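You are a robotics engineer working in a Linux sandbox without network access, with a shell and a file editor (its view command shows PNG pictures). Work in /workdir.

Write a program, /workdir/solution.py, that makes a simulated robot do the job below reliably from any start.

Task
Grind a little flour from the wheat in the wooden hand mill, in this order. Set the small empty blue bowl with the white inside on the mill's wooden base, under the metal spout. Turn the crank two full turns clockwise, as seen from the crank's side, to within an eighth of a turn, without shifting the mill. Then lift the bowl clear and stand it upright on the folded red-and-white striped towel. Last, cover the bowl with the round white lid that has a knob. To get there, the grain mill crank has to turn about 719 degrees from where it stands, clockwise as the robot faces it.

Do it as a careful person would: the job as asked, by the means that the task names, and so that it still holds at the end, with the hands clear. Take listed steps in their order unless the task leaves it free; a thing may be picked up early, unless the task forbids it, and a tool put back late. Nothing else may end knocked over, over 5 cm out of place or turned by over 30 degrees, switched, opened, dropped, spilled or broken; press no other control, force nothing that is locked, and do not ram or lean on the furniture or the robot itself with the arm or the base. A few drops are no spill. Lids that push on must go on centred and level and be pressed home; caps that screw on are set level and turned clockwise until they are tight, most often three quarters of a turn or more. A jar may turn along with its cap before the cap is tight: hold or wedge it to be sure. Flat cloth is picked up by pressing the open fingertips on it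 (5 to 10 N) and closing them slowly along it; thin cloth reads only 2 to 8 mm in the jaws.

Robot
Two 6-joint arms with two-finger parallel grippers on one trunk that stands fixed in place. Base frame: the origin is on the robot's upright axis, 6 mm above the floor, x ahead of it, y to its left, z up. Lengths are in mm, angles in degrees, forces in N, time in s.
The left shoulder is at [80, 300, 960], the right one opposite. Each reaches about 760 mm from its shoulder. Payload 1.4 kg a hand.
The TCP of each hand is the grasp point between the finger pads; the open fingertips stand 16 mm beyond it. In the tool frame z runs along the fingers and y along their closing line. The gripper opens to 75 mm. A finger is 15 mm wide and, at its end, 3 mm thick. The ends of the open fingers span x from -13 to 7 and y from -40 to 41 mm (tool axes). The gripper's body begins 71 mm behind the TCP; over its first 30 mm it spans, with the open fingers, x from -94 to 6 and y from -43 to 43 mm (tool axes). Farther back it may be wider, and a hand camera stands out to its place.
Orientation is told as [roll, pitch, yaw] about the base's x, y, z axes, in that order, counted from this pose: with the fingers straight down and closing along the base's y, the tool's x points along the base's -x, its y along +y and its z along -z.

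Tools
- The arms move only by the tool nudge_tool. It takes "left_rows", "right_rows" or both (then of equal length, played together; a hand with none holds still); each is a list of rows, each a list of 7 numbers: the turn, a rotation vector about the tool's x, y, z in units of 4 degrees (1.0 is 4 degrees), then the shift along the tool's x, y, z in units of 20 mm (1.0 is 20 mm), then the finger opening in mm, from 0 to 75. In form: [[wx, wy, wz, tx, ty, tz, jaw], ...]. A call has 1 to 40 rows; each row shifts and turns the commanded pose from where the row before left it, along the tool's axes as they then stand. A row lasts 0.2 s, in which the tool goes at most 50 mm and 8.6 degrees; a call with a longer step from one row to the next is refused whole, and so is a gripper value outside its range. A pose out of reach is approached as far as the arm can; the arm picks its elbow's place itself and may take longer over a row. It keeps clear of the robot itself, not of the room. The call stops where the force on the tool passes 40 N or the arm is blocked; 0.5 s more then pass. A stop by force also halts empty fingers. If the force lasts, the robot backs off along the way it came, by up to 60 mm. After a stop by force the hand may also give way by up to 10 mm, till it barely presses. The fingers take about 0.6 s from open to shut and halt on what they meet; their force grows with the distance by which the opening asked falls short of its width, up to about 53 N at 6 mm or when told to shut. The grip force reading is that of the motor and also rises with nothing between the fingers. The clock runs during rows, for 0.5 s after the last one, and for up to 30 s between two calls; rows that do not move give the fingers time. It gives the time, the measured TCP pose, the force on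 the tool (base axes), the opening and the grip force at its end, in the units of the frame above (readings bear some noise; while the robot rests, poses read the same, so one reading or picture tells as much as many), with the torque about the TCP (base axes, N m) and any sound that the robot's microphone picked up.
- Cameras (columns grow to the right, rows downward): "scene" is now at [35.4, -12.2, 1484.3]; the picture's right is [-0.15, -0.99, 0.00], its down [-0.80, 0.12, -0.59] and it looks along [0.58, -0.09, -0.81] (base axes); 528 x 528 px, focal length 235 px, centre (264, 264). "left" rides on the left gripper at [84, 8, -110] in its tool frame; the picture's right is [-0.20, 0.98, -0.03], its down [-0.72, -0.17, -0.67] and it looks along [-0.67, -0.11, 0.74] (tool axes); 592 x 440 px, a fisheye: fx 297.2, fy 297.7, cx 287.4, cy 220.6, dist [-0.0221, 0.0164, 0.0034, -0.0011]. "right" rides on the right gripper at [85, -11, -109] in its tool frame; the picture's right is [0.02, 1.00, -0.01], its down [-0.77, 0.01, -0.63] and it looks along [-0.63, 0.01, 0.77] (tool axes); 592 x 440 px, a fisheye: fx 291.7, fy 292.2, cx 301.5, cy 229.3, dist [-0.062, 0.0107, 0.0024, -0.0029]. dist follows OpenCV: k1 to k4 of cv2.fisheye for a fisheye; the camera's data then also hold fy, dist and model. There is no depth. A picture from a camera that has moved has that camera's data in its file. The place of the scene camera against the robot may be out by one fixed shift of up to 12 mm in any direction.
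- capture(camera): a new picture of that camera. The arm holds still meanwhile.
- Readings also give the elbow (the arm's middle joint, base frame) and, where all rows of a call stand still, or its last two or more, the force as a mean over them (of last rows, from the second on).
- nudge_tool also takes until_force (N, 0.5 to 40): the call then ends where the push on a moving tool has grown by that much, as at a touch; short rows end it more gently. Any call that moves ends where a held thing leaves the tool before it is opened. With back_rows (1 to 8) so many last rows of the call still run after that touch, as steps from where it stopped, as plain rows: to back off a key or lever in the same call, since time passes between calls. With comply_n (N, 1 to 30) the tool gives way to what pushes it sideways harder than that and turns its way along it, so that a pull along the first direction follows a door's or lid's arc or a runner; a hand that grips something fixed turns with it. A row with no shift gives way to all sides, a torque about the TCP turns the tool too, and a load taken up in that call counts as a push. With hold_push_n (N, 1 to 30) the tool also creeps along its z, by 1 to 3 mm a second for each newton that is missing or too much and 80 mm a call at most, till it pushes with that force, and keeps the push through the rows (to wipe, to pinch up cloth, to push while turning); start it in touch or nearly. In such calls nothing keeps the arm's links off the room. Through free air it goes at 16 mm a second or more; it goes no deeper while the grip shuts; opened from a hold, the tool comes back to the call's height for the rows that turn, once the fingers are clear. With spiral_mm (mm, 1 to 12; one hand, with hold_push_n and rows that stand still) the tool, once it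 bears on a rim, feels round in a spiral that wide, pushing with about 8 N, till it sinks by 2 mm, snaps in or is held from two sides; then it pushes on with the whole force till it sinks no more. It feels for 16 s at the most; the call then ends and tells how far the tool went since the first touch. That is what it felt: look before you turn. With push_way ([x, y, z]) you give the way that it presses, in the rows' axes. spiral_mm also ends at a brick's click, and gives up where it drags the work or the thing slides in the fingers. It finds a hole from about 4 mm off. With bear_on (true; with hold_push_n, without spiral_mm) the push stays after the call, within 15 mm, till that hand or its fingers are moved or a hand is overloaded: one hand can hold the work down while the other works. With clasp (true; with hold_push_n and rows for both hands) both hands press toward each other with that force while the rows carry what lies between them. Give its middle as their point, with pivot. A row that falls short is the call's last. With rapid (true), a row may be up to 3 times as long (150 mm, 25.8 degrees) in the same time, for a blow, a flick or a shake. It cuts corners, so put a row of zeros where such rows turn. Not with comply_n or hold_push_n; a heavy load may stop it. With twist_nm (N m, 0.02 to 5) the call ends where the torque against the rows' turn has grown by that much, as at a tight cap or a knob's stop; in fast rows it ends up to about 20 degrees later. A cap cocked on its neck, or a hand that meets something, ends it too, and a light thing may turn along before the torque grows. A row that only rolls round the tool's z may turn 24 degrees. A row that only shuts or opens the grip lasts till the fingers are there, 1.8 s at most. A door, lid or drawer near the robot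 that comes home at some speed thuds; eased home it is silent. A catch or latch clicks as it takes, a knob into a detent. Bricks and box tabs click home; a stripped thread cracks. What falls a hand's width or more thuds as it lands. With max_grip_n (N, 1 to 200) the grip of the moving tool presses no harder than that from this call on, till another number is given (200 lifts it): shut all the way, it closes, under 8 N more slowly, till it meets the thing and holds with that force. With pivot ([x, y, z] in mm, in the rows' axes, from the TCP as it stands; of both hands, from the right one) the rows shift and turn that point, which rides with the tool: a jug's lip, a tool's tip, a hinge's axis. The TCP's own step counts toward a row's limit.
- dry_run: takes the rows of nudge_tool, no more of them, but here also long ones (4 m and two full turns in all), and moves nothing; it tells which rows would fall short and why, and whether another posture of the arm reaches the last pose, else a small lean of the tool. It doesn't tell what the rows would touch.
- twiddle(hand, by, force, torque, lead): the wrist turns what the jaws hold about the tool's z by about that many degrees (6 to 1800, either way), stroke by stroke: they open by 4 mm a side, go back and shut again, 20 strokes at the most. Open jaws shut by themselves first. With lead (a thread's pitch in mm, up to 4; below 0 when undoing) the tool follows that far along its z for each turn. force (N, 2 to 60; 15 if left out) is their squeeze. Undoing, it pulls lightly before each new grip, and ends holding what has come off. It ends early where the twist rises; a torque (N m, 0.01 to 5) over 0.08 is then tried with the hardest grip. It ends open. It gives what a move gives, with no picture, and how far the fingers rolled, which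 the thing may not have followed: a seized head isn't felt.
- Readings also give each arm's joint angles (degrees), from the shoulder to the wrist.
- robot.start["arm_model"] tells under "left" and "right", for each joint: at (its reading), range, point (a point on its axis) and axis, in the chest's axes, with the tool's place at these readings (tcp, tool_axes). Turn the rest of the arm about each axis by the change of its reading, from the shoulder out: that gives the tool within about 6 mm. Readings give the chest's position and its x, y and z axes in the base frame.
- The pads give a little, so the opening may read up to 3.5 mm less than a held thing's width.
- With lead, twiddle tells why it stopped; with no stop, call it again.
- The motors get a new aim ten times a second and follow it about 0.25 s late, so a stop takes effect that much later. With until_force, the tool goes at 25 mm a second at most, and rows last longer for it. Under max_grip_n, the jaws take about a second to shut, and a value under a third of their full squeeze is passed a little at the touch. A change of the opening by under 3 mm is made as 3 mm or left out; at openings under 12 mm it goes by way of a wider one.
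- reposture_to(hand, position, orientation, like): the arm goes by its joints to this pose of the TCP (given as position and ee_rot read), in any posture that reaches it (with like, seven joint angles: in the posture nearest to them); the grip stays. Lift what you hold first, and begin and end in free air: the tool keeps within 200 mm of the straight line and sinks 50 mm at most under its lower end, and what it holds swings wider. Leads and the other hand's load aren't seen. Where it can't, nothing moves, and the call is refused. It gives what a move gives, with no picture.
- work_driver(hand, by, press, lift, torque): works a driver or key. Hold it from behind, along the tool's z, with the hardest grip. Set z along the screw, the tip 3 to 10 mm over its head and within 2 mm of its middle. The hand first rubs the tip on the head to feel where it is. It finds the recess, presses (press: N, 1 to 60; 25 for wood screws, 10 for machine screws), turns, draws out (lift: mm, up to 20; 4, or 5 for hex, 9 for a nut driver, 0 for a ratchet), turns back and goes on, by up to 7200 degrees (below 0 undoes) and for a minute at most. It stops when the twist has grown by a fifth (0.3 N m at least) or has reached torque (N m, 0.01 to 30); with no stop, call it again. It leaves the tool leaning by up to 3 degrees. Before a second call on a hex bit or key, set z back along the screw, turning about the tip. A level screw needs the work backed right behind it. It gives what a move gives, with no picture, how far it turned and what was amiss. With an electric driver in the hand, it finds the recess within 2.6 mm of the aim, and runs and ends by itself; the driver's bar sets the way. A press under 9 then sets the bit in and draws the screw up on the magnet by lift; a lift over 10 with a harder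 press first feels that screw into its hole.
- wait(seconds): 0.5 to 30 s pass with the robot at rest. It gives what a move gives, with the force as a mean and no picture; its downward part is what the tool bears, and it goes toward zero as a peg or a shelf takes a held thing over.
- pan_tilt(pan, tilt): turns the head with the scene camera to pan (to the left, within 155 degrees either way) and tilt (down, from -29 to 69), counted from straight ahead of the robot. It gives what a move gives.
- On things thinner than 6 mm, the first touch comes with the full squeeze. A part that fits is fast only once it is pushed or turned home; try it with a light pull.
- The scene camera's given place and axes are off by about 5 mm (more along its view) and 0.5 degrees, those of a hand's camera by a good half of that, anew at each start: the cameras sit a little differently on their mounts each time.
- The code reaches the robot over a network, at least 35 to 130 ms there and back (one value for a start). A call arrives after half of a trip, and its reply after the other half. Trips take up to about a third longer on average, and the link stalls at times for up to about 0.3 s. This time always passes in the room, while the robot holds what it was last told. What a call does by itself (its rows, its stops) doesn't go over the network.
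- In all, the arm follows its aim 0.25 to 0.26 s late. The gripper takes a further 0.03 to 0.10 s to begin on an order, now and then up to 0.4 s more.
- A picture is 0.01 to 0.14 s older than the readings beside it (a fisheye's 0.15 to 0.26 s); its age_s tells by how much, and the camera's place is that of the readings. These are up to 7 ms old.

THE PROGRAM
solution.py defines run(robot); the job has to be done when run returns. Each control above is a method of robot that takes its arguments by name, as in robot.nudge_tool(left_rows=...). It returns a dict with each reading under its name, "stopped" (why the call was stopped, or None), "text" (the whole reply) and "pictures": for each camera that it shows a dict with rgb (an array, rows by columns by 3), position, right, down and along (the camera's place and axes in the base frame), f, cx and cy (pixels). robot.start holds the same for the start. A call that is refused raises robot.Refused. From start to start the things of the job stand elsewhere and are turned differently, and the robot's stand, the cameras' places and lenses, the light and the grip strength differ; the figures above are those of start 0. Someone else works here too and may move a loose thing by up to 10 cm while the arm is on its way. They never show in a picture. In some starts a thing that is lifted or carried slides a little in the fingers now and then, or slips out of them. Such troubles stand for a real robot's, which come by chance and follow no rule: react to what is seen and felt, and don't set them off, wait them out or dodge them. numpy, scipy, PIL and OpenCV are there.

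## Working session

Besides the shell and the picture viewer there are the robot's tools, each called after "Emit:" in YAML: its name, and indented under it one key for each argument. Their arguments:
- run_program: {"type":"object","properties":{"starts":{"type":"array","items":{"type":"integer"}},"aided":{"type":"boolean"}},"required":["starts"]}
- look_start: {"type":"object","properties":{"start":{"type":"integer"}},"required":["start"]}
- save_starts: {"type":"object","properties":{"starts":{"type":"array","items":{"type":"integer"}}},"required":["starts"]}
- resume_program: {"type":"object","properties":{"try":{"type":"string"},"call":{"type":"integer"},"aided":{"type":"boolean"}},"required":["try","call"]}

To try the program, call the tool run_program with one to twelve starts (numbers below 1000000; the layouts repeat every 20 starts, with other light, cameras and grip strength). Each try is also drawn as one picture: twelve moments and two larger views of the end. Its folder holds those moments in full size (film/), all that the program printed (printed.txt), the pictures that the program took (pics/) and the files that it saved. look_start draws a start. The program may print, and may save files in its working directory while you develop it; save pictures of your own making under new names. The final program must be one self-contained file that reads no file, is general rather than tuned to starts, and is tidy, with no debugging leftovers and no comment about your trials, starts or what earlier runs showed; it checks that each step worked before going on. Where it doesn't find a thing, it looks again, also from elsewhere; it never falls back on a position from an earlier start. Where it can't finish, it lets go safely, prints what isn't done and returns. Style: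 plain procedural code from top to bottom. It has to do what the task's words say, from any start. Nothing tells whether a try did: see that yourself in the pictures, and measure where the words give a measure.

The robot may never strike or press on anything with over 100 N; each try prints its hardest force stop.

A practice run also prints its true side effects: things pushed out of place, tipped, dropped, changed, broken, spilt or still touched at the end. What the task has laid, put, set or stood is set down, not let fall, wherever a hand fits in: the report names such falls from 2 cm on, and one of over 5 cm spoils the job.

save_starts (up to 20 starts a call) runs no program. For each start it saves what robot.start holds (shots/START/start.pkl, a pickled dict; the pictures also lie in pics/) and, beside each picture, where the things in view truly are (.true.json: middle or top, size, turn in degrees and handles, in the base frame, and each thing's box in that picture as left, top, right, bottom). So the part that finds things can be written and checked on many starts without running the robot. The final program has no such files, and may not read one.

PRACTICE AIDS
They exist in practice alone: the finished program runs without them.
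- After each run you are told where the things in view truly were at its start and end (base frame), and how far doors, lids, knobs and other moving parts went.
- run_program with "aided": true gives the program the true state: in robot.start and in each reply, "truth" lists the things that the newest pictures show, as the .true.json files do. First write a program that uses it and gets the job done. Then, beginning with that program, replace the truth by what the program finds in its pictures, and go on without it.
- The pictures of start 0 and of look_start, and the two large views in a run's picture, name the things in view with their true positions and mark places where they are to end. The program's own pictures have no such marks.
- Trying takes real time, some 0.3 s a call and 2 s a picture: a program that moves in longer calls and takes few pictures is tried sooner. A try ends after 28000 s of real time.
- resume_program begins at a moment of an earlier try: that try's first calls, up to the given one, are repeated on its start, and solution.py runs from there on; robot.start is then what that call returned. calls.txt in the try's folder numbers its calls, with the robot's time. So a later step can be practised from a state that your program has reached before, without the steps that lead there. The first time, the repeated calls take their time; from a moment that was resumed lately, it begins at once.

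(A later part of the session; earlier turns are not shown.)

View /workdir/dev/t.jpg

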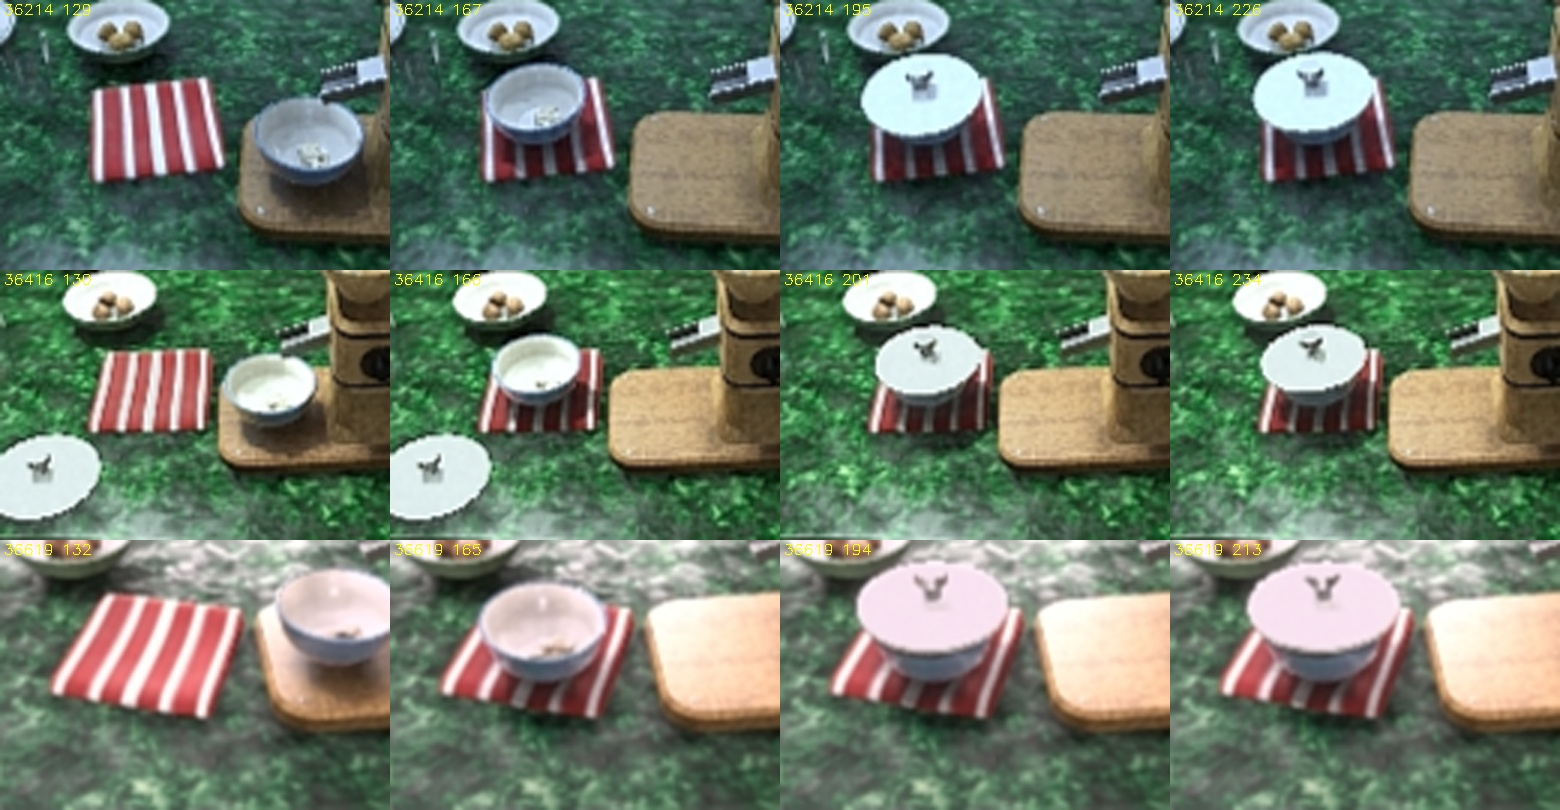

